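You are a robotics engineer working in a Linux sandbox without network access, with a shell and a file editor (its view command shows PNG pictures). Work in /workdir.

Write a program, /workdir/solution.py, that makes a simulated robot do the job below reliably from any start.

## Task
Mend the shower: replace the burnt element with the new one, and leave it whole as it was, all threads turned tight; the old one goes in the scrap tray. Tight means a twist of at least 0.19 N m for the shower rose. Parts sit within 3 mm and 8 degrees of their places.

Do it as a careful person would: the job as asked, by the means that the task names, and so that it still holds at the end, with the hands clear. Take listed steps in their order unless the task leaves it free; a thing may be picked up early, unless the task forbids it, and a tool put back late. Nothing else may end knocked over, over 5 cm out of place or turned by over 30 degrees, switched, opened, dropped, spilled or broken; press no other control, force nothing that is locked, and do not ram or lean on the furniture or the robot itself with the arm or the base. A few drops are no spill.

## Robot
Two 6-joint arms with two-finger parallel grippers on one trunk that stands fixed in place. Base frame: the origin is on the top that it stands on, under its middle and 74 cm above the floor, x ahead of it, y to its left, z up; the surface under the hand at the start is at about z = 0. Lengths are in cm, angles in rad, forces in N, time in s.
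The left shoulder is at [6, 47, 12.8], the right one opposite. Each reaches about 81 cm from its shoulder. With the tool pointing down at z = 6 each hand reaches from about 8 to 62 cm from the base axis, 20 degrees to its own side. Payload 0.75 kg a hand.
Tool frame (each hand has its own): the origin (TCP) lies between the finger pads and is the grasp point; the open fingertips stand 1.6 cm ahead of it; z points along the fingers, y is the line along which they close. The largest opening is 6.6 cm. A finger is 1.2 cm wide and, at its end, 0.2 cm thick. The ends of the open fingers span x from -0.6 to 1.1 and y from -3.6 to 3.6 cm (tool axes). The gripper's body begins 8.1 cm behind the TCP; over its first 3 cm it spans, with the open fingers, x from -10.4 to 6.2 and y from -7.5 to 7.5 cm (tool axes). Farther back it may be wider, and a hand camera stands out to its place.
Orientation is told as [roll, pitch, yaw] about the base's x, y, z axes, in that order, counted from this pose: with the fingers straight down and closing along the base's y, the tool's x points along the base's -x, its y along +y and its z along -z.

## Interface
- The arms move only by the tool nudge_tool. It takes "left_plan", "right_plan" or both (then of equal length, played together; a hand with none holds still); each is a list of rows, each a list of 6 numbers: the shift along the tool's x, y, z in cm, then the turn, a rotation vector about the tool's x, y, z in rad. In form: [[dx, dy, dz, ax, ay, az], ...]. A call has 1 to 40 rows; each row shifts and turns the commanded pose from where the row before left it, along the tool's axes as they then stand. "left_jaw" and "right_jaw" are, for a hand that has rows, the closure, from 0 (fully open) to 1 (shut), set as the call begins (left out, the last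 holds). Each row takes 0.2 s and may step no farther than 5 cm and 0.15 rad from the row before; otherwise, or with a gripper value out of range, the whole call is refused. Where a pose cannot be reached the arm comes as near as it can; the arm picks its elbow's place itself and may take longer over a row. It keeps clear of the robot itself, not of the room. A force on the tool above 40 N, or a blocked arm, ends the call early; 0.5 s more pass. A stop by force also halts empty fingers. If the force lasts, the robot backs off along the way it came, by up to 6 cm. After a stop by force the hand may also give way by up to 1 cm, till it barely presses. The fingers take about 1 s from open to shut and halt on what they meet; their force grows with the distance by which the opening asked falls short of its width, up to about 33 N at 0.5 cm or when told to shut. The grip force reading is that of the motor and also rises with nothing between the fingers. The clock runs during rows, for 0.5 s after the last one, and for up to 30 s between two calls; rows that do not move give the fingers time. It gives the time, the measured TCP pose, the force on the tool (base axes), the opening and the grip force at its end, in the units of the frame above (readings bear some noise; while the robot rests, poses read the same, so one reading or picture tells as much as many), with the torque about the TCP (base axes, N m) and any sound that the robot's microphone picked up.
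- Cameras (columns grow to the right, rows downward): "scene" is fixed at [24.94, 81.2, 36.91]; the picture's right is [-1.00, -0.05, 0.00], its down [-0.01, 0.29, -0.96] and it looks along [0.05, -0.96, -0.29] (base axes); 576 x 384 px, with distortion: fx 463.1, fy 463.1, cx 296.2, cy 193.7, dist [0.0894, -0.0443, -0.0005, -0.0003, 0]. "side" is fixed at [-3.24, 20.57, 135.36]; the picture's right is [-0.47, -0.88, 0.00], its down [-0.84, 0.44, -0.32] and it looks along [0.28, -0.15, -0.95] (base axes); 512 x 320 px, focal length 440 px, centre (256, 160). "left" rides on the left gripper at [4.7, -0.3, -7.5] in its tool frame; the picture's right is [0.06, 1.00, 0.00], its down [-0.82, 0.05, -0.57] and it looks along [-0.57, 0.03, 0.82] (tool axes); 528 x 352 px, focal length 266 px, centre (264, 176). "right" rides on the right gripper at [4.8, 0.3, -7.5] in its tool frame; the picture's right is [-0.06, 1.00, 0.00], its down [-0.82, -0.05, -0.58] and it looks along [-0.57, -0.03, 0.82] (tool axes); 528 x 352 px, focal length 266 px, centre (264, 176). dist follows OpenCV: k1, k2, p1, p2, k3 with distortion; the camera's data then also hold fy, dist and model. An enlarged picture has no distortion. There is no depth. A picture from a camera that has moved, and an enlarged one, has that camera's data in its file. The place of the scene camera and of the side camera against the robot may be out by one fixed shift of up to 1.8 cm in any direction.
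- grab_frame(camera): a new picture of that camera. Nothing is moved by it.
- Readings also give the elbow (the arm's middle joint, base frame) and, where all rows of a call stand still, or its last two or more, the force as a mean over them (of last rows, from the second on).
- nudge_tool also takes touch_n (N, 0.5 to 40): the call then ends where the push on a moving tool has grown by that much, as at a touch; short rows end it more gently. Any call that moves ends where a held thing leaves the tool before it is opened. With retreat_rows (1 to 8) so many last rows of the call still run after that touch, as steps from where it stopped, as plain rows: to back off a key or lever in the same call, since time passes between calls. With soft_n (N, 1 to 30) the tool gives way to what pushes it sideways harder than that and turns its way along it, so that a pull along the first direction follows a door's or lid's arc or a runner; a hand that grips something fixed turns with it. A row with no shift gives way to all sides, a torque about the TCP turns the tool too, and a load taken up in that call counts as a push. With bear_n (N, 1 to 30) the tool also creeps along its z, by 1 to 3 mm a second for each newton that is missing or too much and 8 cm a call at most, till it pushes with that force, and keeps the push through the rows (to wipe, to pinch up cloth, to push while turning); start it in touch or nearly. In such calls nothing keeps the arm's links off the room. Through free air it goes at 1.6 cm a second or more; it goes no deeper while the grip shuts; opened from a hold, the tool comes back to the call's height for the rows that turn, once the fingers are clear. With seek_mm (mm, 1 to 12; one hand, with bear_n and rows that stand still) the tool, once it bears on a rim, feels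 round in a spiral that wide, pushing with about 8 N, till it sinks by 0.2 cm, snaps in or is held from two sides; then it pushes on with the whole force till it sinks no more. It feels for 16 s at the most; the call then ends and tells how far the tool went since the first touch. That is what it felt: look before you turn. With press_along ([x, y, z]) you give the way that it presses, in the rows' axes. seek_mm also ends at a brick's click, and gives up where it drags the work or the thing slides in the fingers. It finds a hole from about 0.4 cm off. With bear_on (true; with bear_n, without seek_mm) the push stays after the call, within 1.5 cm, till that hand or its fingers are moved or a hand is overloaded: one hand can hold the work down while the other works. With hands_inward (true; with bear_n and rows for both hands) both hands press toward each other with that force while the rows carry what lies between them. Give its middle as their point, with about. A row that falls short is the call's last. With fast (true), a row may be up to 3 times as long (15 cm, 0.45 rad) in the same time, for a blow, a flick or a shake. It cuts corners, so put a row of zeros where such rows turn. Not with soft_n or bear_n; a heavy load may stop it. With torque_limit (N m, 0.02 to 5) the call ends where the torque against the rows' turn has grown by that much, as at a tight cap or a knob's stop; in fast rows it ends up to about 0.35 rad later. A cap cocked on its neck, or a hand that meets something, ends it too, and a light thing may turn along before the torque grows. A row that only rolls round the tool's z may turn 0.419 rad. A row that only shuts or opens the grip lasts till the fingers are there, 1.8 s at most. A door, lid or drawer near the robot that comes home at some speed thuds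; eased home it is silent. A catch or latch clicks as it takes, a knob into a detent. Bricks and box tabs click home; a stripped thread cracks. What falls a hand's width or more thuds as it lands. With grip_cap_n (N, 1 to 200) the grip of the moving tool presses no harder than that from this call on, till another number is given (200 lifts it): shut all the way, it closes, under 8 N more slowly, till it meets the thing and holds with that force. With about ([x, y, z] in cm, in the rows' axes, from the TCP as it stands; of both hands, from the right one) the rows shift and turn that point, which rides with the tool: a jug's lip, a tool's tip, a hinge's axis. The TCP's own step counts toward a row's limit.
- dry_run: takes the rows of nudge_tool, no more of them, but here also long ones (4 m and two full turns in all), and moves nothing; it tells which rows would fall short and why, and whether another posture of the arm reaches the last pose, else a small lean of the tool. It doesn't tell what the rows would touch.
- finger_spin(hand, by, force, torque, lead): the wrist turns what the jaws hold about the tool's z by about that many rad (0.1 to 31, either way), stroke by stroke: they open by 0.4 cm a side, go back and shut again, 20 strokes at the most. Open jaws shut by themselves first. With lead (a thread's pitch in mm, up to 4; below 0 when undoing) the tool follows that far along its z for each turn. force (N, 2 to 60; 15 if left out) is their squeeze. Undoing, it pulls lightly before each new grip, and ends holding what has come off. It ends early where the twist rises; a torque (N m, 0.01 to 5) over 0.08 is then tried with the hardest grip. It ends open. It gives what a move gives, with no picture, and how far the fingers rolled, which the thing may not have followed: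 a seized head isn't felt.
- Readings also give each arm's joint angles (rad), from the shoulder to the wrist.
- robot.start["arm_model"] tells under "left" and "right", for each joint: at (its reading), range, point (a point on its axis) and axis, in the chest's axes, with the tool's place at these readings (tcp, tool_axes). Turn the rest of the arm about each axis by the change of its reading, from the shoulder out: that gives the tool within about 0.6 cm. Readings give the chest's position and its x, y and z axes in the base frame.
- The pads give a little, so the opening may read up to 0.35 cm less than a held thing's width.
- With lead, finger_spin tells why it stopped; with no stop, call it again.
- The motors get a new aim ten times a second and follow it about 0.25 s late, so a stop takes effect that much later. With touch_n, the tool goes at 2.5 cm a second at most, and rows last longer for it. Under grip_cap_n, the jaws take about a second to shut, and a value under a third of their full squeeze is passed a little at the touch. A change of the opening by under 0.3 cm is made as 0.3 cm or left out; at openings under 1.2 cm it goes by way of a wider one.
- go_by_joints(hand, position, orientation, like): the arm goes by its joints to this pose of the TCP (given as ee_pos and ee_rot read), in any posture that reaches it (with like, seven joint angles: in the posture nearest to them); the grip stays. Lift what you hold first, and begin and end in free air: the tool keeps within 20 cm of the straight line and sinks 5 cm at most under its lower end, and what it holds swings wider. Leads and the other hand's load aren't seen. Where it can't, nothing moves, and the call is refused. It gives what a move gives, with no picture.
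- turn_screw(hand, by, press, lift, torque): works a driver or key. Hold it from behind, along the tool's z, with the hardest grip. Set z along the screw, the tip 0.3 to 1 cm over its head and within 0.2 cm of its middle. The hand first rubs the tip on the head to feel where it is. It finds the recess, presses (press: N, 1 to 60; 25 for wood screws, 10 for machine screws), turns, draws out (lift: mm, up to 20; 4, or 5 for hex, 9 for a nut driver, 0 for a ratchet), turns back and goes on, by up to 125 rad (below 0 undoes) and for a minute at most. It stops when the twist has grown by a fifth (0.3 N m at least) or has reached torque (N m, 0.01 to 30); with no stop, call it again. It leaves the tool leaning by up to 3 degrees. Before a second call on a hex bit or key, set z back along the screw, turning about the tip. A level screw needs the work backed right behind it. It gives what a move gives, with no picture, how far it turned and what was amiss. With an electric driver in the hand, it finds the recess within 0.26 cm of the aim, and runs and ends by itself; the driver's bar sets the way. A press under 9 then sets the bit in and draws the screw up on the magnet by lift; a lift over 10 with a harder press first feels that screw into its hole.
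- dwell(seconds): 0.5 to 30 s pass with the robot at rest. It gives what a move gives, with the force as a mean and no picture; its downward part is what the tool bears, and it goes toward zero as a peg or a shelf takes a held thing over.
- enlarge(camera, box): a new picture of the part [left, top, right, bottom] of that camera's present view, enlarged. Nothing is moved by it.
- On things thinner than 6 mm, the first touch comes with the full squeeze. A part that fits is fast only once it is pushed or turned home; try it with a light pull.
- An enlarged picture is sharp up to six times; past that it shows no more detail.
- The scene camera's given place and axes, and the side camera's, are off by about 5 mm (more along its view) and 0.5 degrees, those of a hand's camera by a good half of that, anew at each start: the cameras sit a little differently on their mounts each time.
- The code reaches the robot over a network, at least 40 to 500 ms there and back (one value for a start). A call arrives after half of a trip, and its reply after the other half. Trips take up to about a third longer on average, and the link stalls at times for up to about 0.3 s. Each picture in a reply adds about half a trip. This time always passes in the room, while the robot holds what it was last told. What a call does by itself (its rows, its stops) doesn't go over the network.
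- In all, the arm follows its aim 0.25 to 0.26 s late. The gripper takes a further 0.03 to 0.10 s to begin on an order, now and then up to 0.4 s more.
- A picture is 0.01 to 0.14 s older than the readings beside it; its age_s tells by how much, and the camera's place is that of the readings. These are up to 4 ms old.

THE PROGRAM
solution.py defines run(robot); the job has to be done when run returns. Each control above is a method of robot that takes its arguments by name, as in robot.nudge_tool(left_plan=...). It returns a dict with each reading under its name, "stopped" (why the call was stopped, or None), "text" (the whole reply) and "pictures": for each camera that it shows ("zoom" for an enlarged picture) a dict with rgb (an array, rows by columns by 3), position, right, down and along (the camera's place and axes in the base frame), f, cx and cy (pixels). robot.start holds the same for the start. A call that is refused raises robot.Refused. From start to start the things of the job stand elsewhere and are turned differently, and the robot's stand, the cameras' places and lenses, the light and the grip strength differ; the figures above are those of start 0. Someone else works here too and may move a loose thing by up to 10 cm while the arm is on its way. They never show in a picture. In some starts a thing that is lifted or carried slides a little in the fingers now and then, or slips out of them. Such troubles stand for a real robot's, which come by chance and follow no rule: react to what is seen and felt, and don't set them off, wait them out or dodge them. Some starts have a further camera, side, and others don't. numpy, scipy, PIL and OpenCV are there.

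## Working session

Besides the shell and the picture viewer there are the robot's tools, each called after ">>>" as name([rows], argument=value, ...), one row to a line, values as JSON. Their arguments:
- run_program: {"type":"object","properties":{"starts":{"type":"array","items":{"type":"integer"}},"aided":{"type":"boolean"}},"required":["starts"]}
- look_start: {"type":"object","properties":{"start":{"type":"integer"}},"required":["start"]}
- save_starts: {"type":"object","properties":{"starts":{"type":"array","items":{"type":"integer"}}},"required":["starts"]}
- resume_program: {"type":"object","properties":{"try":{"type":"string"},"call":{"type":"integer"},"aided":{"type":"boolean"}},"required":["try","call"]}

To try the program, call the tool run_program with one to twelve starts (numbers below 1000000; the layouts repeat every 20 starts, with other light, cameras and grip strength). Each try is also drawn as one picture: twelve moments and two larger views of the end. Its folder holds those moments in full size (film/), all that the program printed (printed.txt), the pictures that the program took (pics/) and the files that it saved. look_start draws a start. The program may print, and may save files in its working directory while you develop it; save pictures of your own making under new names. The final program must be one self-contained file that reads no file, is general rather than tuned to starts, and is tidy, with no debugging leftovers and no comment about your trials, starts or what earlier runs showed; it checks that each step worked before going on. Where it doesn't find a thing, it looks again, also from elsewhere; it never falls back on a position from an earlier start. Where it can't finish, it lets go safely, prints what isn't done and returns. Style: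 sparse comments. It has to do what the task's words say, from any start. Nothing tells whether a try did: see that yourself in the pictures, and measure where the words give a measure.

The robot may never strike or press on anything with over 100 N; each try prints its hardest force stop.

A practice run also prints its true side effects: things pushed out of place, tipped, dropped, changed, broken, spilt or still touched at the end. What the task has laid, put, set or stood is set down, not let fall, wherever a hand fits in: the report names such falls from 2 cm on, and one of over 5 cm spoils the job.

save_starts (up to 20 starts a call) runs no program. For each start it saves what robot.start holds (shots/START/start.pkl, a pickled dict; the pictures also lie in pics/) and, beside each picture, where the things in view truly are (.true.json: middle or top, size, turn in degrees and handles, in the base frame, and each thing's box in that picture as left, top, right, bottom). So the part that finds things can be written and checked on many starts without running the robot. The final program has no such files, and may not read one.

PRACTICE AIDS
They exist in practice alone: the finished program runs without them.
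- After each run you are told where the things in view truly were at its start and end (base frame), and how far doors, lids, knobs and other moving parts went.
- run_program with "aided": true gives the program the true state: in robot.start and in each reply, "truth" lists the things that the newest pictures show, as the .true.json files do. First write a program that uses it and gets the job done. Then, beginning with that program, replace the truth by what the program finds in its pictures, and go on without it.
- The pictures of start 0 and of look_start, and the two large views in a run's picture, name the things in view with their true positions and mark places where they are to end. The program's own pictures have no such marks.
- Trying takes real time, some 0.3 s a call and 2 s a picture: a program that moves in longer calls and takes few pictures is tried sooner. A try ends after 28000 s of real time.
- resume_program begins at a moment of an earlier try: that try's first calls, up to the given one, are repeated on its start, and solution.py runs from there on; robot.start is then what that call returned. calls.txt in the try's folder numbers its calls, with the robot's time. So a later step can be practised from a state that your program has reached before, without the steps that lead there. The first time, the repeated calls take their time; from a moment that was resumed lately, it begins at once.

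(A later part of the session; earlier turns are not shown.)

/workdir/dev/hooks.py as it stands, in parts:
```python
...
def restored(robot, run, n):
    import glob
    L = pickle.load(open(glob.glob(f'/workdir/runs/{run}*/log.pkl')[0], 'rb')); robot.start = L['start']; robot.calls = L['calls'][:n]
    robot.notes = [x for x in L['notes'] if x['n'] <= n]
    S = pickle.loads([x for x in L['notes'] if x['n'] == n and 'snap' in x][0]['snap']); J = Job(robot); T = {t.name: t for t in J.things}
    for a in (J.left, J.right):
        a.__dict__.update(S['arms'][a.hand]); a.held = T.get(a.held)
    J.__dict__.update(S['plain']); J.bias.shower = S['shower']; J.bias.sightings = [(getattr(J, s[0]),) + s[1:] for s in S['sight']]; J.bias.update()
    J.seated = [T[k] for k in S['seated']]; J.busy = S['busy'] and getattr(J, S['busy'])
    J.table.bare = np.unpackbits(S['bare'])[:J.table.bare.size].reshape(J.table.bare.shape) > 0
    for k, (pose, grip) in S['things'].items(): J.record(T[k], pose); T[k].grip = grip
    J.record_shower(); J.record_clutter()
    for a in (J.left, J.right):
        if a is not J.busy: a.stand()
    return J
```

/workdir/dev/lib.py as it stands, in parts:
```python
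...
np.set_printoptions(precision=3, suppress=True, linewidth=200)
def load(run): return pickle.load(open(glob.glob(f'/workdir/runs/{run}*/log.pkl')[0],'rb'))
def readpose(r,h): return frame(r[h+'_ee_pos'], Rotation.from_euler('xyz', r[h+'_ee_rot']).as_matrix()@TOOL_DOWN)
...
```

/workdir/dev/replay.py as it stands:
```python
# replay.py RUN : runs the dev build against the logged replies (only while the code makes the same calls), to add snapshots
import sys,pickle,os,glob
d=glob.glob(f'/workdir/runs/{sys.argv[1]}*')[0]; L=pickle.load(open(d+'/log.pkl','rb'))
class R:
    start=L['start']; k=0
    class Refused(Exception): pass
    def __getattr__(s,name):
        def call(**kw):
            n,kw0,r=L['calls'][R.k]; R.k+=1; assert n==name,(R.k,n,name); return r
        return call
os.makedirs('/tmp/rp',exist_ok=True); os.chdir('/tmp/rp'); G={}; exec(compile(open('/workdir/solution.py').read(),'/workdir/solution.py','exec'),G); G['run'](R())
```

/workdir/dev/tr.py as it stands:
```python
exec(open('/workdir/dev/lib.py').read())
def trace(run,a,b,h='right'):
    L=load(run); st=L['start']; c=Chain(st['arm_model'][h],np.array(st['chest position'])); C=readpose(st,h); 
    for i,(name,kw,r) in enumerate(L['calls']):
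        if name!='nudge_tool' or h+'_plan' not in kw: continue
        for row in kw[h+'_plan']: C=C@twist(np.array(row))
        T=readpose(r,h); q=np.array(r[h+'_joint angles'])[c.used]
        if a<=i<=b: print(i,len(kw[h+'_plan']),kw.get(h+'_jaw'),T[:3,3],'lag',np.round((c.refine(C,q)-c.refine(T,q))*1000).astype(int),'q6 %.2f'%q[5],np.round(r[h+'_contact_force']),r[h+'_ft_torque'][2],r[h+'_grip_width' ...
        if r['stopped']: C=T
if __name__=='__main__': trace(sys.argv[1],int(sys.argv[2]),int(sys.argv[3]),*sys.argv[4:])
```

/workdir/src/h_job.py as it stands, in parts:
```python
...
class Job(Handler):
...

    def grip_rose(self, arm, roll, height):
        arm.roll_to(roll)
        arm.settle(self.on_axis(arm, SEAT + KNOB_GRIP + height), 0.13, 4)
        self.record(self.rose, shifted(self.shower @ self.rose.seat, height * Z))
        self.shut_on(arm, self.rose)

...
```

```bash
cd /workdir
for s in 1 2 3 5 6 7 8 10; do echo "=== $s"; grep -E '!!|< measure|> (take_|put_|fit_|scrap_|relay|force|enter|push_home|grip_rose|sweep)' runs/027_start$s/trace.txt | cut -c1-150 | awk '{printf "%s | ", $0} END {print ""}' | sed 's/  */ /g; s/> //g; s/< measure/m/g; s/right //g; s/grip_rose/g/g' ; done
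```

```text
=== 1
25 sweep | 42 take_rose_off | 48 g | 58 g | 68 g | 76 g | 84 g | 116 take_cup_off | 131 !! pop [ 1.6 4.1 -6.6] 3.97 | 153 scrap_burnt | 174 !! left pop [ 1. -4.4 -6.2] 1.76 | 195 fit_new | 219 enter | 224 m [-0.083 0.199 3.355 0.002 -0.002 -0.085] | 228 m [-0.033 -0.007 1.638 -0.013 0.02 -0.032] | 234 m [0.051 0.179 1.141 0.006 0.005 0.004] | 240 m [-0.092 0.041 1.166 -0.004 -0.001 -0.01 ] | 246 m [ 0.039 0.237 1.187 0.014 -0.004 -0.003] | 252 m [-0.008 0.184 1.278 0.012 -0.001 -0.001] | 258 m [ 0.113 0.079 0.756 -0.001 -0.003 0.02 ] | 265 m [ 0.143 0.139 1.272 0.009 -0.02 -0.015] | 271 m [0.051 0.153 1.28 0.009 0.002 0.015] | 277 m [ 0.062 0.157 1.053 0. -0.004 -0.002] | 283 m [ 0.141 0.057 1.24 0.007 -0.006 0.013] | 289 m [ 0.121 0.039 0.377 -0.005 -0.016 -0.032] | 291 push_home | 291 force | 293 !! snap [6.4 6. 8. ] 1.78 | 296 m [ 0.149 -0.038 0.05 0.007 -0.005 -0.003] | 302 put_cup_back | 322 enter | 326 m [ 0.064 -0.067 7.015 0.005 0.005 -0.001] | 332 m [-0.034 -0.061 3.517 -0.007 0.002 0.002] | 336 m [-0.097 -0.079 1.969 -0.001 0.003 -0.001] | 342 m [-0.037 -0.002 1.479 0.004 -0.001 0.002] | 347 m [ 0.045 0.062 0.706 0.007 0.005 -0. ] | 349 push_home | 349 force | 352 !! snap [ 2.2 3.3 10.8] 3.97 | 355 m [ 0.02 0.021 0.039 0.007 -0.006 -0.009] | 361 put_rose_back | 400 g | 408 g | 415 g | 423 !! stopped in row 5 (hand): the torque grew by the amount asked; the commanded pose is now the measured one [-2.2 -1.9 0.6] 5.31 | 
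=== 2
25 sweep | 43 take_rose_off | 50 g | 59 g | 68 g | 78 g | 107 take_cup_off | 122 !! pop [-2.3 -0.7 -9.7] 4.07 | 144 scrap_burnt | 164 !! left pop [ 10.7 -18.2 0.1] 1.74 | 184 fit_new | 188 relay new element | 238 enter | 242 m [-0.036 0.112 3.36 -0.001 -0.008 -0.017] | 246 m [ 0.042 -0.072 1.501 -0.009 -0.008 0.001] | 252 m [ 0.057 -0.045 1.236 -0.003 0.001 0.005] | 258 m [ 0.096 -0.047 1.176 0.001 -0.002 0. ] | 264 m [ 0.159 0.105 1.349 -0. -0.015 0.009] | 270 m [ 0.072 -0.08 1.185 -0.001 -0.006 0.001] | 275 m [ 0.039 0.065 0.394 -0.003 0.005 0.018] | 276 push_home | 276 force | 278 !! snap [ 4.9 6. 17.7] 1.78 | 281 m [ 0.156 0.007 0.02 0.007 -0.022 -0.001] | 287 put_cup_back | 304 enter | 308 m [-0.168 0.099 6.557 -0.007 0.013 0.003] | 313 m [ 0.066 0.025 3.937 0.002 -0.007 -0.005] | 317 m [ 0.044 0.084 2.251 0.001 -0.003 -0.002] | 323 m [ 0.044 0.002 1.375 0.002 -0.004 0.001] | 328 m [-0.002 -0.05 0.527 -0.005 -0.001 0. ] | 330 push_home | 330 force | 333 !! snap [ 5.2 5.6 12.5] 4.07 | 336 m [ 0.02 0.017 0.025 0.009 -0.005 0.004] | 342 put_rose_back | 383 g | 393 g | 400 g | 406 !! stopped in row 28 (hand): the torque grew by the amount asked; the commanded pose is now the measured on [0.8 1.5 1.6] 5.33 | 
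=== 3
25 sweep | 42 take_rose_off | 48 g | 59 g | 69 !! stopped in row 6 (hand): the force on the tool passed its limit at 40 N (the readings are from after the [2.6 3.7 2. ] 5.33 | 71 g | 78 !! stopped in row 7 (hand): the force on the tool passed its limit at 40 N (the readings are from after the [8.1 9.6 8.3] 5.33 | 81 g | 110 take_cup_off | 125 !! pop [1.8 2.5 0. ] 4.05 | 149 scrap_burnt | 169 !! left pop [-3.1 4.8 -9.2] 1.75 | 190 fit_new | 211 enter | 
=== 5
31 sweep | 48 take_rose_off | 55 g | 65 g | 73 g | 82 g | 92 !! pop [-0.2 1.1 -7.3] 5.38 | 93 !! snap [-0.3 0.9 -9.2] 5.38 | 114 take_cup_off | 123 !! pop [ 2.5 4. -5.2] 3.96 | 145 scrap_burnt | 163 !! left pop [ 4.7 -16.4 0.5] 1.75 | 184 fit_new | 187 relay new element | 
=== 6
25 sweep | 42 take_rose_off | 49 g | 58 g | 66 g | 78 g | 109 take_cup_off | 123 !! pop [-2.4 -3. -9.3] 4.09 | 145 scrap_burnt | 163 !! left pop [-1. 4.8 3.7] 1.71 | 184 fit_new | 192 relay new element | 241 enter | 245 m [-0.071 -0.006 3.258 -0.002 -0.003 -0.014] | 249 m [ 0.06 -0.031 1.453 -0.003 -0.006 0.026] | 255 m [ 0.162 0.05 1.232 0. -0.007 -0.011] | 261 m [-0.113 0.073 1.102 0. 0.021 -0.019] | 267 m [ 0.099 0.112 1.177 0.008 -0. 0.007] | 273 m [ 0.129 0.21 1.244 0.006 -0.003 0.005] | 279 m [ 0.269 0.219 0.833 0.006 -0.025 0.029] | 286 m [ 0.139 0.234 1.421 0.023 -0.025 -0.005] | 292 m [ 0.229 0.124 1.165 0.01 -0.029 0.028] | 297 m [ 0.109 0.034 1.19 0. -0.001 -0.008] | 302 m [0.014 0.01 1.15 0.005 0.001 0. ] | 307 m [-0.031 -0.007 0.313 -0.005 0.019 -0.015] | 309 push_home | 309 force | 312 !! snap [13. 8.1 10.8] 1.8 | 313 !! pop [4.8 5.4 0. ] 1.8 | 315 m [ 0.267 0.007 -0.057 -0.001 -0.023 -0.007] | 316 !! snap [ 4.8 5.4 -1.3] 3.29 | 321 put_cup_back | 337 enter | 341 m [ 0.036 -0.229 7.133 -0.008 0.011 0. ] | 347 m [-0.053 0.159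 3.929 0.001 0.001 0.002] | 351 m [-0.022 -0.014 2.107 -0.002 0. 0.004] | 357 m [-0.031 -0.016 1.393 -0.006 0.004 0.005] | 362 m [ 0.069 -0.007 0.698 -0.003 -0.002 0.002] | 364 push_home | 364 force | 368 !! snap [ 6.2 9.4 11.9] 4.09 | 371 m [ 0.025 0.029 -0.01 0.005 -0.015 0.003] | 377 put_rose_back | 416 g | 426 g | 437 g | 446 !! stopped in row 5 (hand): the torque grew by the amount asked; the commanded pose is now the measured one [2.5 2.8 2.7] 5.33 | 
=== 7
25 sweep | 42 take_rose_off | 48 g | 59 g | 67 g | 76 g | 85 g | 114 take_cup_off | 127 !! pop [-1.7 -1.3 -9.2] 4.1 | 149 scrap_burnt | 168 !! left pop [ 1.9 -3.4 -0.1] 1.77 | 191 fit_new | 215 enter | 220 m [ 0.037 0.157 3.594 0.006 -0.035 -0.029] | 224 m [ 0.078 0.06 1.769 -0.004 -0.009 -0.012] | 229 m [ 0.094 0.048 1.196 0.004 -0.003 0.008] | 235 m [ 0.001 0.168 1.189 0.011 -0.013 -0.001] | 241 m [ 0.109 0.052 1.208 -0.004 -0.003 0.001] | 247 m [0.068 0.153 1.293 0.006 0.012 0.014] | 253 m [ 0.048 -0.029 0.515 -0.013 0.031 -0.025] | 256 push_home | 256 force | 258 !! snap [ 8.5 7.5 11.4] 1.79 | 261 m [ 0.063 0.026 -0.019 0.016 0.012 -0.011] | 267 put_cup_back | 285 enter | 289 m [-0.15 -0.031 7.085 -0.006 0.011 -0.001] | 295 m [-0.031 -0.035 3.766 -0. -0.007 0.002] | 299 m [-0.233 -0.131 2.074 -0. 0.001 0.004] | 305 m [-0.076 0.119 1.364 0.012 0.003 -0.003] | 311 m [ 0.087 0.001 1.384 -0.004 0.005 0.002] | 316 m [-0.038 -0.034 0.731 0.003 -0.005 -0.002] | 318 push_home | 318 force | 322 !! snap [ 8.9 10.9 17.8] 4.08 | 325 m [ 0.031 0.004 -0.074 -0.009 0.017 0.004] | 331 put_rose_back | 371 g | 381 g | 389 g | 395 !! stopped in row 31 (hand): the torque grew by the amount asked; the commanded pose is now the measured on [-3.9 -3.2 -0.1] 5.36 | 
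=== 8
25 sweep | 42 take_rose_off | 48 g | 57 g | 69 g | 77 g | 107 take_cup_off | 119 !! pop [ 0.8 -0.5 -9.2] 4.08 | 142 scrap_burnt | 163 !! left pop [ 6.1 -11. -3.6] 1.76 | 184 fit_new | 187 relay new element | 237 enter | 241 m [-0.124 -0.203 2.991 -0.012 0.002 0.003] | 245 m [ 0.007 -0.064 1.488 -0.011 -0.003 -0.006] | 250 m [-0.015 0.064 1.106 0.002 -0.001 0.002] | 255 m [ 0.001 -0.01 0.28 0.004 -0.001 -0.011] | 256 push_home | 256 force | 258 !! snap [ 6.3 5.1 13.7] 1.79 | 261 m [ 0.162 0.004 0.004 0.006 -0.015 -0.008] | 267 put_cup_back | 284 enter | 288 m [-0.048 0.068 6.824 -0.003 0.006 0.002] | 293 m [-0.06 0.038 3.868 0.001 -0.002 0.002] | 297 m [-0.122 -0.042 2.125 -0.001 0.001 0.003] | 303 m [-0.008 0.126 1.444 -0.003 0.001 0.002] | 309 m [ 0.051 0.022 1.507 0.003 -0.001 -0.002] | 315 m [ 0.047 0.076 0.548 0. 0.001 -0.001] | 317 push_home | 317 force | 322 !! snap [ 5.8 4. 13.4] 4.08 | 325 m [ 0.026 0.027 -0.027 0.01 -0.01 -0.006] | 331 put_rose_back | 
=== 10
25 sweep | 43 take_rose_off | 50 g | 59 g | 67 g | 77 g | 105 take_cup_off | 119 !! pop [-1.2 -2.5 -8.4] 4.0 | 141 scrap_burnt | 160 !! left pop [-5. 14.5 1.5] 1.73 | 183 fit_new | 187 relay new element | 235 enter | 239 m [ 0.348 0.108 3.393 0.014 -0.012 -0.029] | 243 m [ 0.062 -0.115 1.66 -0.009 -0.02 -0.032] | 249 m [ 0.034 0.075 1.242 0.002 -0.009 0.006] | 255 m [ 0.173 -0.064 1.162 -0.012 -0.038 -0.018] | 261 m [0.013 0.093 1.295 0.008 0.019 0.012] | 267 m [ 0.089 -0.033 0.998 -0.01 -0.028 -0.023] | 272 m [ 0.119 -0.039 0.285 0.001 -0.003 -0.007] | 273 push_home | 273 force | 275 !! snap [ 8.6 3.5 11.5] 1.79 | 278 m [ 0.262 0.011 -0.082 0.012 0.038 0.045] | 284 put_cup_back | 302 enter | 306 m [-0.134 -0.06 7.004 -0.001 0. 0.001] | 312 m [-0.151 -0.037 3.452 -0.005 0.004 -0.005] | 316 m [ 0.05 -0.215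 2.055 -0.003 -0.002 -0.004] | 322 m [-0.11 -0.04 1.18 -0.003 0.002 -0.001] | 325 m [-0.04 0.003 1.462 -0. -0.002 0. ] | 330 m [-0.044 0.041 0.719 0.001 -0.002 -0. ] | 332 push_home | 332 force | 337 !! snap [12.4 17.6 18.9] 3.98 | 340 m [ 0.013 0.015 0.024 0.011 -0.011 -0.001] | 346 put_rose_back | 384 g | 392 g | 399 g | 406 !! stopped in row 29 (hand): the torque grew by the amount asked; the commanded pose is now the measured on [1.6 2.9 2.4] 5.38 | 
```

```bash
cd /workdir; for s in 1 2 3 5 6 7 8 10; do echo "=== $s"; grep -E 'check_grip .* sup' runs/027_start$s/trace.txt | awk '{l=$0; sub(/.*off/,"",l); gsub(/[][]/,"",l); split(l,a," "); d=sqrt(a[1]^2+a[2]^2+a[3]^2); r=sqrt(a[4]^2+a[5]^2+a[6]^2); s=$0; sub(/.*sup /,"",s); split(s,b," "); printf "%s:%s %.2f/%d d%.2f r%.2f | ", $1, substr($3,1,3), b[1], b[3], d, r} END {print ""}'; done; python dev/tr.py 027_start1 228 296
```

```text
=== 1
99:ros 0.61/54 d0.31 r0.04 | 106:ros 0.69/54 d0.01 r0.00 | 141:cup 0.82/57 d0.01 r0.00 | 143:cup 0.95/58 d0.09 r0.00 | 182:bur 0.81/83 d0.32 r0.03 | 219:new 0.76/98 d0.14 r0.05 | 223:new 0.75/97 d0.11 r0.08 | 227:new 0.74/97 d0.02 r0.03 | 233:new 0.67/99 d0.02 r0.01 | 239:new 0.68/98 d0.01 r0.01 | 245:new 0.67/98 d0.01 r0.01 | 251:new 0.71/99 d0.02 r0.00 | 257:new 0.65/99 d0.02 r0.02 | 264:new 0.72/97 d0.02 r0.02 | 270:new 0.68/98 d0.01 r0.01 | 276:new 0.67/99 d0.01 r0.00 | 282:new 0.75/100 d0.01 r0.01 | 288:new 0.57/100 d0.13 r0.03 | 295:new 0.54/101 d0.03 r0.02 | 322:cup 0.91/58 d0.17 r0.00 | 325:cup 0.84/58 d0.09 r0.01 | 331:cup 0.86/58 d0.00 r0.00 | 335:cup 0.88/58 d0.03 r0.00 | 341:cup 0.91/57 d0.02 r0.00 | 346:cup 0.89/57 d0.02 r0.00 | 354:cup 0.88/57 d0.06 r0.01 | 379:ros 0.76/59 d0.04 r0.00 | 387:ros 0.71/59 d0.00 r0.00 | 
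=== 2
90:ros 0.52/52 d0.26 r0.03 | 97:ros 0.64/55 d0.06 r0.01 | 131:cup 0.91/58 d0.09 r0.02 | 133:cup 0.93/58 d0.03 r0.00 | 171:bur 0.71/76 d0.02 r0.02 | 238:new 0.76/97 d0.05 r0.08 | 241:new 0.74/99 d0.01 r0.02 | 245:new 0.75/100 d0.02 r0.01 | 251:new 0.72/100 d0.00 r0.01 | 257:new 0.74/100 d0.00 r0.00 | 263:new 0.78/98 d0.02 r0.01 | 269:new 0.78/98 d0.00 r0.00 | 274:new 0.64/98 d0.03 r0.01 | 280:new 0.53/98 d0.19 r0.03 | 304:cup 0.95/57 d0.04 r0.00 | 307:cup 0.93/57 d0.03 r0.00 | 312:cup 0.88/57 d0.03 r0.00 | 316:cup 0.93/57 d0.04 r0.00 | 322:cup 0.91/56 d0.04 r0.01 | 327:cup 0.91/56 d0.01 r0.00 | 335:cup 0.91/57 d0.06 r0.01 | 364:ros 0.80/59 d0.03 r0.01 | 372:ros 0.77/60 d0.01 r0.00 | 
=== 3
92:ros 0.61/54 d0.18 r0.07 | 99:ros 0.62/53 d0.01 r0.00 | 136:cup 0.85/59 d0.13 r0.02 | 138:cup 0.90/59 d0.03 r0.01 | 176:bur 0.82/73 d0.12 r0.03 | 211:new 0.78/96 d0.24 r0.03 | 
=== 5
96:ros 0.67/52 d0.39 r0.02 | 104:ros 0.63/52 d0.02 r0.00 | 133:cup 0.88/59 d0.05 r0.00 | 135:cup 0.88/60 d0.04 r0.00 | 171:bur 0.76/78 d0.07 r0.04 | 
=== 6
92:ros 0.65/55 d0.27 r0.04 | 99:ros 0.73/56 d0.04 r0.00 | 133:cup 0.94/62 d0.08 r0.01 | 135:cup 0.93/61 d0.04 r0.00 | 171:bur 0.73/78 d0.14 r0.03 | 241:new 0.80/96 d0.06 r0.08 | 244:new 0.84/95 d0.01 r0.01 | 248:new 0.75/95 d0.12 r0.03 | 254:new 0.74/95 d0.00 r0.00 | 260:new 0.76/95 d0.13 r0.03 | 266:new 0.82/94 d0.00 r0.00 | 272:new 0.79/94 d0.00 r0.00 | 278:new 0.76/95 d0.13 r0.03 | 285:new 0.77/97 d0.05 r0.02 | 291:new 0.80/99 d0.12 r0.04 | 296:new 0.80/99 d0.00 r0.00 | 301:new 0.77/101 d0.00 r0.00 | 306:new 0.62/95 d0.14 r0.03 | 314:new 0.55/105 d0.36 r0.05 | 337:cup 0.93/60 d0.08 r0.00 | 340:cup 0.93/60 d0.03 r0.00 | 346:cup 0.90/60 d0.05 r0.00 | 350:cup 0.87/60 d0.01 r0.00 | 356:cup 0.92/60 d0.01 r0.00 | 361:cup 0.92/60 d0.00 r0.00 | 370:cup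 0.93/59 d0.06 r0.01 | 394:ros 0.80/60 d0.09 r0.00 | 402:ros 0.73/60 d0.01 r0.00 | 
=== 7
96:ros 0.55/56 d0.22 r0.04 | 104:ros 0.65/57 d0.09 r0.01 | 137:cup 0.88/59 d0.06 r0.01 | 139:cup 0.93/59 d0.03 r0.01 | 178:bur 0.77/75 d0.21 r0.06 | 215:new 0.59/95 d0.04 r0.23 | 219:new 0.75/92 d0.11 r0.04 | 223:new 0.71/91 d0.01 r0.01 | 228:new 0.71/92 d0.00 r0.01 | 234:new 0.73/92 d0.02 r0.01 | 240:new 0.72/93 d0.01 r0.00 | 246:new 0.70/93 d0.01 r0.01 | 252:new 0.58/95 d0.08 r0.05 | 260:new 0.46/99 d0.09 r0.09 | 285:cup 0.95/58 d0.16 r0.00 | 288:cup 0.90/58 d0.05 r0.00 | 294:cup 0.86/57 d0.05 r0.01 | 298:cup 0.86/57 d0.07 r0.01 | 304:cup 0.91/57 d0.04 r0.01 | 310:cup 0.88/57 d0.02 r0.00 | 315:cup 0.89/57 d0.02 r0.00 | 324:cup 0.75/59 d0.23 r0.02 | 352:ros 0.76/66 d0.50 r0.02 | 359:ros 0.82/62 d0.01 r0.00 | 
=== 8
90:ros 0.60/52 d0.29 r0.03 | 98:ros 0.88/59 d0.47 r0.03 | 130:cup 0.90/58 d0.02 r0.00 | 132:cup 0.90/58 d0.04 r0.00 | 171:bur 0.70/67 d0.41 r0.03 | 237:new 0.76/100 d0.13 r0.05 | 240:new 0.77/100 d0.01 r0.01 | 244:new 0.77/100 d0.01 r0.00 | 249:new 0.73/100 d0.01 r0.00 | 254:new 0.57/100 d0.01 r0.01 | 260:new 0.59/100 d0.15 r0.03 | 284:cup 0.90/60 d0.10 r0.00 | 287:cup 0.88/60 d0.04 r0.00 | 292:cup 0.93/59 d0.03 r0.00 | 296:cup 0.93/59 d0.01 r0.00 | 302:cup 0.95/59 d0.00 r0.00 | 308:cup 0.95/59 d0.00 r0.00 | 314:cup 0.95/59 d0.01 r0.00 | 324:cup 0.93/59 d0.13 r0.02 | 
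=== 10
88:ros 0.65/55 d0.40 r0.04 | 95:ros 0.65/55 d0.01 r0.00 | 129:cup 0.95/59 d0.14 r0.01 | 131:cup 0.90/59 d0.05 r0.00 | 170:bur 0.74/74 d0.09 r0.04 | 235:new 0.76/97 d0.05 r0.03 | 238:new 0.74/101 d0.31 r0.02 | 242:new 0.72/102 d0.11 r0.04 | 248:new 0.71/103 d0.01 r0.01 | 254:new 0.82/107 d0.07 r0.03 | 260:new 0.64/102 d0.08 r0.03 | 266:new 0.83/108 d0.09 r0.03 | 271:new 0.60/108 d0.01 r0.01 | 277:new 0.51/107 d0.24 r0.03 | 302:cup 0.93/59 d0.05 r0.00 | 305:cup 0.90/59 d0.07 r0.00 | 311:cup 0.90/59 d0.02 r0.00 | 315:cup 0.88/58 d0.03 r0.00 | 321:cup 0.91/58 d0.01 r0.00 | 324:cup 0.90/58 d0.02 r0.00 | 329:cup 0.93/58 d0.03 r0.00 | 339:cup 0.89/57 d0.06 r0.01 | 362:ros 0.74/61 d0.07 r0.00 | 369:ros 0.73/63 d0.01 r0.00 | 
228 6 1.0 [ 15.55 -16.8    1.5 ] lag [ 2 14 -9 14  8 -2] q6 -0.28 [ 0. -3.  5.] 0.03 1.79  
229 3 None [ 15.52 -16.88   2.13] lag [  2 -20 -12  13  12  -1] q6 -0.28 [ 2.  3. -7.] 0.1 1.79  
230 3 None [ 15.52 -16.92   2.91] lag [  3 -25 -14   9  12   0] q6 -0.28 [  0.  -2. -10.] 0.09 1.79  
231 3 None [ 15.43 -16.81   3.95] lag [ -2 -24 -14   9  10  -2] q6 -0.29 [  0.  -2. -10.] 0.0 1.79  
232 3 None [ 15.57 -16.83   4.9 ] lag [ -3 -19 -15  11  11   5] q6 -0.30 [-1. -1. -9.] 0.05 1.79  
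233 3 None [ 15.6  -16.87   5.73] lag [ -1 -16 -19  11  14   9] q6 -0.30 [-1. -1. -9.] 0.14 1.79  
235 23 None [30.01 -9.82 15.26] lag [ -3  14 -18   1   2   2] q6 1.95 [ -3. -14.  -0.] -0.3 1.79  
236 3 None [30.1  -9.4  15.11] lag [ -3  14 -18   5   3  -9] q6 1.95 [-1. -8.  2.] -0.36 1.79  
239 3 None [29.9  -9.46 14.41] lag [-2 14 -2  1 -4 -1] q6 1.96 [0. 3. 5.] -0.34 1.79  
240 3 None [29.78 -9.59 13.43] lag [ -3  18 -11   4  -1  -2] q6 1.97 [0. 1. 5.] -0.37 1.79  
243 3 None [29.83 -9.58 12.53] lag [ -3 -18  -7   7   4  -1] q6 1.96 [ 3. 16. -3.] -0.27 1.79  
244 3 None [29.76 -9.63 12.65] lag [  2 -19 -19   8   9  -2] q6 1.96 [ 2. -2. -9.] 0.35 1.79  
245 3 None [29.77 -9.49 12.99] lag [  0 -19 -18   8   7  -4] q6 1.96 [ 2. -1. -8.] 0.39 1.79  
246 3 None [29.79 -9.48 13.04] lag [ -3 -18  -6   5  -1  -3] q6 1.96 [ 2. 16. -3.] -0.36 1.79  
249 3 None [29.7  -9.47 13.  ] lag [ -6 -13 -22   8   6  -4] q6 1.96 [ 0. -2. -8.] 0.16 1.79  
250 3 None [29.89 -9.37 13.2 ] lag [ -4  16 -20   7  15  -1] q6 1.95 [ -3. -13.  -2.] 0.33 1.79  
251 3 None [29.91 -9.58 12.9 ] lag [ 2 13 -7  1 10  3] q6 1.95 [-1. -9.  1.] 0.35 1.79  
252 3 None [29.9  -9.59 12.93] lag [  3  12 -13   3   6   1] q6 1.96 [ -0. -13.  -1.] 0.27 1.79  
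255 3 None [29.77 -9.56 12.94] lag [ -7 -19  -4  11  -3  -6] q6 1.93 [ 1. 17. -2.] -0.28 1.79  
256 3 None [29.98 -9.6  12.86] lag [ -2 -19 -12   4   4   4] q6 1.91 [ 1.  5. -6.] -0.2 1.79  
257 3 None [29.81 -9.51 13.07] lag [ -1 -16 -17  -1   7   3] q6 1.92 [ 1. -3. -8.] 0.27 1.79  
258 3 None [29.9  -9.49 13.13] lag [ -5 -15  -5   6  -1  -2] q6 1.93 [ 4. 14. -2.] -0.09 1.79  
261 3 None [29.85 -9.51 13.21] lag [ -2  17 -11   5   9   0] q6 1.96 [ 1. -3.  2.] 0.26 1.79  
262 3 None [29.92 -9.65 12.86] lag [ -5  18 -19   7  11  -2] q6 1.95 [ -3. -15.  -2.] 0.34 1.79  
263 3 None [29.91 -9.55 12.83] lag [ -1  13 -15   5   5  -3] q6 1.95 [ -0. -12.  -2.] 0.37 1.79  
264 3 None [29.84 -9.54 12.8 ] lag [ -2 -17  -3  -2  -3  -4] q6 1.95 [ 2.  9. -4.] 0.0 1.79  
267 3 None [29.87 -9.59 12.6 ] lag [ -6 -17  -6  11  -3  -4] q6 1.94 [ 2. 15. -3.] -0.31 1.79  
268 3 None [29.96 -9.56 12.47] lag [ -3 -14 -10   7   3   1] q6 1.93 [ 2. 14. -4.] -0.21 1.79  
269 3 None [29.95 -9.6  12.16] lag [  0 -13  -5  12   1  -4] q6 1.94 [ 3. 12. -2.] -0.2 1.79  
272 3 None [29.95 -9.66 11.98] lag [  4 -11  -4  14   1  -6] q6 1.94 [ 6. 17. -1.] -0.34 1.79  
273 7 None [29.92 -9.68 11.9 ] lag [ 3 16  2 47 -3 -4] q6 1.94 [5. 7. 8.] -0.19 1.79  
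274 5 None [29.9  -9.61 11.81] lag [ 9 28  6 62  7 -1] q6 1.94 [ 9.  4. 12.] 0.24 1.79 snap 
275 4 None [29.91 -9.63 11.83] lag [-2 -4 -6 12  0 -3] q6 1.94 [ 0. 13.  3.] -0.65 1.79  
278 3 0.5 [29.9  -9.6  11.81] lag [-2 -3 -7 11  3 -4] q6 1.94 [0. 6. 1.] -0.16 3.29  
279 3 None [29.02 -9.44 12.62] lag [  3 -18 -11  12  14   0] q6 1.93 [ 5.  9. -5.] 0.36 3.29  
280 3 None [28.08 -9.65 13.27] lag [  3 -16 -22  13  16  -1] q6 1.93 [ 1. -1. -9.] 0.38 3.29  
281 3 None [27.28 -9.37 13.82] lag [  4 -14 -26  15  21  -2] q6 1.92 [  2.  -1. -10.] 0.37 3.29  
282 4 None [26.26 -9.25 15.08] lag [  2 -15 -22   8  14   0] q6 1.91 [ 1. -1. -9.] 0.31 3.29  
283 3 0.0 [26.25 -9.18 15.18] lag [  2 -15 -18   7  11   1] q6 1.91 [ 1.  1. -8.] 0.13 6.6  
284 20 None [ 37.23 -27.18  10.37] lag [ 4  9  9 -9 -9 15] q6 -0.71 [-2. -1.  2.] -0.09 6.6  
286 3 None [ 37.32 -27.03   9.3 ] lag [  9   5  16 -17 -13  29] q6 -0.72 [1. 1. 8.] 0.11 6.6  
287 4 None [ 36.99 -27.09   7.82] lag [ 10   5  16 -17 -15  31] q6 -0.70 [4. 0. 6.] 0.06 6.6  
288 3 None [ 36.83 -26.97   6.56] lag [ 13   5  12 -25 -11  41] q6 -0.71 [-2. -2.  3.] -0.09 6.6  
289 3 None [ 36.71 -26.91   6.64] lag [ 10 -23   0 -23  -9  29] q6 -0.69 [  0.   0. -10.] -0.12 6.6  
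290 3 None [ 36.97 -26.78   6.95] lag [  7 -24   3 -23 -11  32] q6 -0.70 [-1.  1. -8.] 0.05 6.6  
291 3 None [ 36.9  -27.07   6.81] lag [ 11 -24  11 -31  -4  40] q6 -0.70 [12.  6. -3.] 0.01 6.6  
292 3 None [ 37.03 -26.87   6.  ] lag [ 10   5   8 -17  -5  29] q6 -0.70 [ 1. -2.  6.] 0.16 6.6  
293 3 None [ 37.03 -26.51   5.46] lag [  8   8  -2 -17 -13  32] q6 -0.71 [-8. -6.  2.] 0.14 6.6  
294 3 None [ 37.31 -26.24   4.72] lag [  9   4   0 -17 -14  29] q6 -0.72 [-10.  -6.   2.] 0.11 6.6  
295 3 None [ 37.38 -26.34   4.76] lag [  5 -24  12 -20 -11  29] q6 -0.72 [10.  5. -4.] -0.05 6.6  
296 6 1.0 [ 37.45 -26.46   4.79] lag [  9 -22  10 -20  -9  31] q6 -0.72 [7. 4. 0.] -0.11 3.98  
```

```bash
cd /workdir; sed -i "s|def load(run): return pickle.load(open(glob.glob(f'/workdir/runs/{run}\*/log.pkl')\[0\],'rb'))|def load(run): return pickle.load(open(sorted(glob.glob(f'/workdir/runs/{run}*/log.pkl'),key=len)[0],'rb'))|" dev/lib.py; sed -i "s|glob.glob(f'/workdir/runs/{run}\*/log.pkl')\[0\]|sorted(glob.glob(f'/workdir/runs/{run}*/log.pkl'), key=len)[0]|" dev/hooks.py dev/logwrap.py;  sed -i "s|glob.glob(f'/workdir/runs/{sys.argv\[1\]}\*')\[0\]|sorted(glob.glob(f'/workdir/runs/{sys.argv[1]}*'),key=len)[0]|" dev/replay.py; python dev/tr.py 027_start1 47 99 | cut -c1-140; echo; python dev/tr.py 027_start1 386 430 | cut -c1-140
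```

```text
48 21 None [ 26.61 -10.65  13.81] lag [-1  7  1  3  2  4] q6 2.70 [ 1. -1.  2.] 0.02 6.59  
49 3 None [ 26.79 -10.78  14.29] lag [-4  7 -3  0 -1 -2] q6 2.70 [ -9. -14.  -5.] -0.03 6.59  
50 3 None [ 26.83 -10.72  14.34] lag [-2  8 -8  4 -4 -4] q6 2.70 [ -7. -12.  -2.] 0.03 6.59  
51 3 None [ 26.8  -10.56  14.44] lag [ 2  7 -7  3 -5 -3] q6 2.70 [ -7. -12.  -4.] -0.02 6.59  
52 6 1.0 [ 26.69 -10.4   14.56] lag [-1  6 -1  0 -8 -2] q6 2.70 [ -7. -12.   0.] -0.02 5.31  
53 40 None [ 26.86 -10.53  14.59] lag [ 0  7 -1  9 -9 -8] q6 -2.70 [-3. -4.  6.] -0.03 5.31  
54 1 None [ 26.86 -10.53  14.59] lag [ 0  7 -1  8 -9 -4] q6 -2.70 [-2. -3.  7.] -0.04 5.31  
55 7 None [ 26.86 -10.52  14.59] lag [  1 -29 -13   9  -6  -2] q6 -2.70 [ -4.  -7. -16.] 0.0 5.31  
56 3 None [ 26.87 -10.52  14.59] lag [-2 -4  0  0 -3 -1] q6 -2.70 [-0.  1.  1.] 0.02 5.31  
57 3 0.0 [ 26.91 -10.5   14.61] lag [-2 -4  0  3 -1 -3] q6 -2.70 [ 1.  1. -0.] 0.01 6.59  
58 40 None [ 26.98 -10.46  14.73] lag [-1 -4  4  2 -3  6] q6 2.69 [-4. -9. -4.] 0.02 6.59  
59 1 None [ 26.99 -10.45  14.74] lag [-1 -4  5  2 -3  4] q6 2.70 [-5. -9. -4.] 0.0 6.59  
60 3 None [ 26.8  -10.52  14.49] lag [ -2 -22   7   2  -5  -1] q6 2.69 [10. 17.  3.] 0.02 6.59  
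61 3 None [ 26.79 -10.59  14.49] lag [ -2 -25   8  -3   0   2] q6 2.69 [ 4. 10. -1.] -0.06 6.59  
62 6 1.0 [ 26.73 -10.62  14.49] lag [ -4 -24   6   0  -1   2] q6 2.69 [ 7. 15. -1.] -0.03 5.4  
63 40 None [ 26.72 -10.61  14.66] lag [ -5 -17   3   1   5 -11] q6 -2.69 [ 6. 11. -1.] -0.03 5.4  
64 1 None [ 26.72 -10.61  14.67] lag [ -5 -17   3   1   4 -10] q6 -2.69 [4. 8. 0.] -0.07 5.4  
65 5 None [ 26.72 -10.6   14.67] lag [ -4 -31 -14   4   6  -4] q6 -2.70 [ -4.  -5. -18.] -0.01 5.4  
66 3 None [ 26.72 -10.6   14.67] lag [-2 -8  1  1 -3  0] q6 -2.70 [-3. -8.  0.] 0.05 5.4  
67 3 0.0 [ 26.71 -10.57  14.69] lag [-3 -7  1  2 -2  0] q6 -2.70 [-4. -6. -3.] 0.06 6.59  
68 40 None [ 26.86 -10.63  14.74] lag [ 0 -5  0  3  1  1] q6 2.70 [ 2.  1. -1.] 0.01 6.59  
69 1 None [ 26.86 -10.62  14.75] lag [ 0 -5  0  4  1  0] q6 2.71 [ 1.  1. -1.] 0.03 6.59  
70 6 1.0 [ 26.69 -10.52  14.75] lag [-3 -6  1  0 -1 -2] q6 2.71 [-3. -6. -2.] 0.01 5.38  
71 40 None [ 26.81 -10.55  14.87] lag [  0  -5   4  -1  -2 -16] q6 -2.69 [ 6. 13. 10.] -0.06 5.38  
72 1 None [ 26.8  -10.55  14.87] lag [  0  -3   2   0   0 -12] q6 -2.69 [4. 7. 5.] -0.08 5.38  
73 6 None [ 26.8  -10.54  14.88] lag [  0 -33 -11   5  -1  -6] q6 -2.70 [ -8. -12. -25.] -0.01 5.38  
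74 3 None [ 26.8  -10.55  14.87] lag [-1 -7 -1 -1 -2 -3] q6 -2.69 [ 6. 10.  6.] 0.07 5.38  
75 3 0.0 [ 26.86 -10.52  14.86] lag [-1 -6 -1  1  2 -2] q6 -2.69 [5. 7. 3.] -0.02 6.57  
76 40 None [ 26.87 -10.56  14.96] lag [ 0 -4 -1  0  1  6] q6 2.70 [-3. -5. -3.] 0.04 6.57  
77 1 None [ 26.88 -10.55  14.98] lag [ 0 -5  1  0 -1  5] q6 2.70 [-3. -5. -4.] 0.0 6.57  
78 6 1.0 [ 26.69 -10.49  15.  ] lag [-5 -4  0  0 -2 -5] q6 2.71 [4. 8. 6.] 0.02 5.31  
79 40 None [ 26.79 -10.6   15.21] lag [-2 -1  3  1 -7 -5] q6 -2.70 [-4. -4. -1.] -0.02 5.31  
80 1 None [ 26.8  -10.59  15.21] lag [-1 -1  3  0 -7  2] q6 -2.71 [-2. -2. -0.] -0.03 5.31  
81 6 None [ 26.84 -10.53  15.28] lag [  0 -30 -12   5  -2   3] q6 -2.71 [ -3.  -5. -12.] -0.01 5.31  
82 3 None [ 26.86 -10.52  15.32] lag [-1 -7  2  0 -4  1] q6 -2.71 [2. 5. 2.] 0.0 5.31  
83 3 0.0 [ 26.89 -10.5   15.33] lag [-1 -6  0  0  1  0] q6 -2.71 [3. 6. 2.] -0.06 6.59  
84 40 None [ 26.92 -10.53  15.34] lag [-1 -4 -2  2  2 13] q6 2.69 [-1. -3. -3.] 0.02 6.59  
85 1 None [ 26.92 -10.53  15.35] lag [-1 -4 -1  2  2 12] q6 2.69 [-2. -2. -2.] 0.05 6.59  
86 3 None [ 26.79 -10.56  15.24] lag [ 1 12 -6  0  3  3] q6 2.70 [ -9. -15.  -6.] -0.02 6.59  
87 3 None [ 26.94 -10.6   15.02] lag [ 2  7 -1  1 -1  2] q6 2.69 [ -7. -14.  -4.] 0.0 6.59  
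88 3 None [ 26.88 -10.56  14.94] lag [  1 -23  10   9  -6  -1] q6 2.69 [10. 15.  3.] 0.02 6.59  
89 3 None [ 26.76 -10.56  14.86] lag [ -1 -27   8   3  -3   3] q6 2.69 [10. 18.  3.] 0.04 6.59  
90 6 1.0 [ 26.76 -10.59  14.89] lag [  0 -25   7   3  -2   5] q6 2.69 [ 4.  9. -0.] -0.06 5.33  
91 40 None [ 26.74 -10.66  14.98] lag [  1 -19   0   2   4  -9] q6 -2.69 [ 4.  6. -0.] -0.02 5.33  
92 1 None [ 26.73 -10.66  15.  ] lag [  1 -19   1   2   3  -7] q6 -2.69 [ 4.  5. -0.] -0.02 5.33  
93 4 None [ 26.67 -10.52  15.32] lag [  1 -33   0   5  -6  -2] q6 -2.70 [  1.  -1. -10.] 0.04 5.33  
94 4 None [ 26.6  -10.3   15.94] lag [  0 -31  -2   7  -2  -5] q6 -2.70 [ -0.   0. -10.] -0.02 5.33  
95 3 None [ 26.59 -10.47  16.62] lag [  1 -28 -10  -4   7   4] q6 -2.69 [  0.  -1. -10.] 0.03 5.33  
96 3 None [ 26.78 -10.69  17.5 ] lag [  1   5 -15   2   9   0] q6 -2.68 [ -6. -13.  -8.] -0.02 5.33  
97 22 None [ 26.8  -10.55  17.8 ] lag [ 0  4 -4  1  1  4] q6 0.00 [2. 2. 1.] 0.06 5.33  
99 3 None [ 26.74 -10.69  18.54] lag [ -1   4 -19   6   9   1] q6 0.02 [ -5. -10.  -9.] 0.03 5.33  

388 22 None [ 26.91 -10.84  17.23] lag [ 1 11 -4  3 -2 -7] q6 -2.70 [-0. -1.  3.] -0.03 5.38  
389 3 None [ 26.94 -10.71  16.66] lag [  1   9  12   6 -11  -3] q6 -2.70 [2. 1. 6.] -0.04 5.38  
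390 3 None [ 26.74 -10.75  15.51] lag [ 2  9 -3  6  1  3] q6 -2.70 [4. 5. 6.] 0.06 5.38  
391 3 None [ 26.7  -10.79  15.51] lag [  2   8 -15   5   5   4] q6 -2.70 [ -7. -13.  -7.] 0.0 5.38  
392 3 None [ 26.76 -10.63  15.91] lag [  3  10 -18  -1   8   6] q6 -2.70 [ -8. -13.  -6.] 0.0 5.38  
393 3 None [ 26.79 -10.63  15.67] lag [ 2 13 -1  0 -4  6] q6 -2.70 [2. 4. 5.] 0.01 5.38  
394 3 None [ 26.82 -10.6   15.34] lag [ 3 15  3 -2 -7  6] q6 -2.70 [ 0.  2. 10.] 0.05 5.38  
395 4 None [ 26.76 -10.63  15.04] lag [ 2 21  1 -4 -1  5] q6 -2.70 [-2. -3.  7.] -0.05 5.38  
396 40 None [ 26.9  -10.63  14.78] lag [ 3 15  0  1  2 15] q6 1.05 [-1. -3.  5.] 0.04 5.35  
397 18 None [ 26.69 -10.84  14.73] lag [  1  15  -1   0 -10   9] q6 2.70 [-2. -5.  9.] 0.07 5.35  
398 2 None [ 26.69 -10.84  14.74] lag [ 0 -2 -8  2  0  3] q6 2.70 [-4. -4. -5.] 0.06 5.35  
399 3 0.0 [ 26.66 -10.8   14.76] lag [ 0 -2 -8  0  1  4] q6 2.69 [-3. -4. -4.] -0.01 6.55  
400 40 None [ 26.74 -10.77  14.82] lag [ 2 -2 -5 -1  1 -3] q6 -2.70 [5. 8. 3.] 0.04 6.55  
401 1 None [ 26.73 -10.77  14.81] lag [ 1 -2 -6  0  1  1] q6 -2.70 [5. 7. 4.] 0.0 6.55  
402 3 None [ 26.78 -10.55  14.81] lag [  1 -21   2   1  -5   0] q6 -2.70 [ 8. 12.  2.] 0.04 6.55  
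403 6 1.0 [ 26.81 -10.58  14.81] lag [  1 -20  -1   2  -2  -2] q6 -2.70 [ 8. 11.  0.] 0.03 5.31  
404 40 None [ 26.6  -10.67  14.71] lag [  0 -17  -8  -2  -2   9] q6 1.06 [3. 5. 0.] 0.04 5.31  
405 18 None [ 26.67 -10.54  14.65] lag [ -1 -18  -9  -1   6  14] q6 2.69 [ 3.  5. -4.] 0.1 5.31  
406 2 None [ 26.67 -10.54  14.65] lag [ 0 -2 -8  2  0  3] q6 2.69 [-3. -3. -0.] -0.03 5.31  
407 3 0.0 [ 26.65 -10.52  14.66] lag [ 0 -2 -9  0  1  4] q6 2.69 [-0.  2. -0.] -0.06 6.59  
408 40 None [ 26.69 -10.53  14.73] lag [ 2  0 -8 -1  1 -2] q6 -2.70 [2. 4. 1.] 0.0 6.59  
409 1 None [ 26.69 -10.53  14.73] lag [ 2  0 -8 -2  2  3] q6 -2.70 [3. 5. 2.] -0.05 6.59  
410 6 1.0 [ 26.82 -10.61  14.73] lag [ 5 -1 -8 -1  1 11] q6 -2.71 [3. 5. 1.] 0.03 5.4  
411 40 None [ 26.61 -10.67  14.63] lag [  2  -1 -10  -1  -5  14] q6 1.05 [-2. -2. -2.] 0.08 5.4  
412 18 None [ 26.72 -10.55  14.58] lag [ 2 -5 -7  1 -1 14] q6 2.70 [-2. -3.  0.] 0.13 5.4  
413 2 None [ 26.72 -10.54  14.58] lag [ 0 -2 -8  2  0  3] q6 2.70 [-5. -7. -1.] -0.05 5.4  
414 3 0.0 [ 26.74 -10.53  14.61] lag [ 2 -1 -9 -1  3  6] q6 2.69 [-5. -6. -5.] -0.03 6.59  
415 40 None [ 26.75 -10.52  14.69] lag [ 0  0 -7  2  2 -4] q6 -2.70 [-2. -5. -4.] -0.05 6.59  
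416 1 None [ 26.67 -10.48  14.69] lag [ 0  0 -8 -2  2  5] q6 -2.70 [-2. -0. -2.] -0.01 6.59  
417 3 None [ 26.91 -10.48  14.66] lag [ 1 -1  4 -4 -1  7] q6 -2.71 [2. 5. 4.] -0.03 6.59  
418 3 None [ 26.95 -10.74  14.59] lag [5 0 4 0 3 8] q6 -2.71 [5. 7. 3.] 0.02 6.59  
419 3 None [ 26.69 -10.65  14.53] lag [ 4  0  4  4 -7  8] q6 -2.70 [4. 5. 4.] 0.09 6.59  
420 6 1.0 [ 26.71 -10.67  14.5 ] lag [ 4  1  1  4 -3  6] q6 -2.70 [6. 8. 8.] 0.03 5.4  
421 40 None [ 26.71 -10.69  14.39] lag [ 5  0 -1  4 -2 31] q6 1.04 [2. 1. 0.] 0.34 5.4  
422 18 None [ 26.47 -10.59  14.4 ] lag [   1   -1    1    0   -6 1246] q6 1.46 [-2. -2.  1.] -0.38 5.31  stopped in row 5 (right hand): the 
423 4 None [ 26.47 -10.59  14.4 ] lag [ 0  0  0  0  0 30] q6 1.46 [-2. -2. -0.] 0.11 5.31  
424 4 None [ 26.47 -10.59  14.4 ] lag [ 0  0  0  0  0 58] q6 1.46 [ 1.  0. -0.] 0.47 5.31  
425 4 None [ 26.46 -10.59  14.4 ] lag [ 0  1 -2  0  2 81] q6 1.47 [3. 5. 5.] 0.78 5.31  
426 3 0.0 [ 26.46 -10.6   14.39] lag [ 0  1 -2  0  2 29] q6 1.52 [0. 1. 1.] 0.04 6.59  
427 4 None [ 26.52 -10.49  15.87] lag [  0 -27  -5  -1  -1  27] q6 1.53 [  0.  -0. -10.] -0.03 6.59  
428 3 None [ 26.52 -10.51  16.9 ] lag [  0 -24 -11  -2   7  22] q6 1.53 [ 0.  0. -9.] -0.03 6.59  
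429 3 None [ 26.57 -10.6   17.91] lag [  0 -23 -10   3   5  23] q6 1.52 [  0.  -0. -10.] -0.04 6.59  
430 3 None [ 26.56 -10.52  19.16] lag [  0 -23  -6   5   5  29] q6 1.52 [ -1.  -2. -10.] 0.01 6.59  
```

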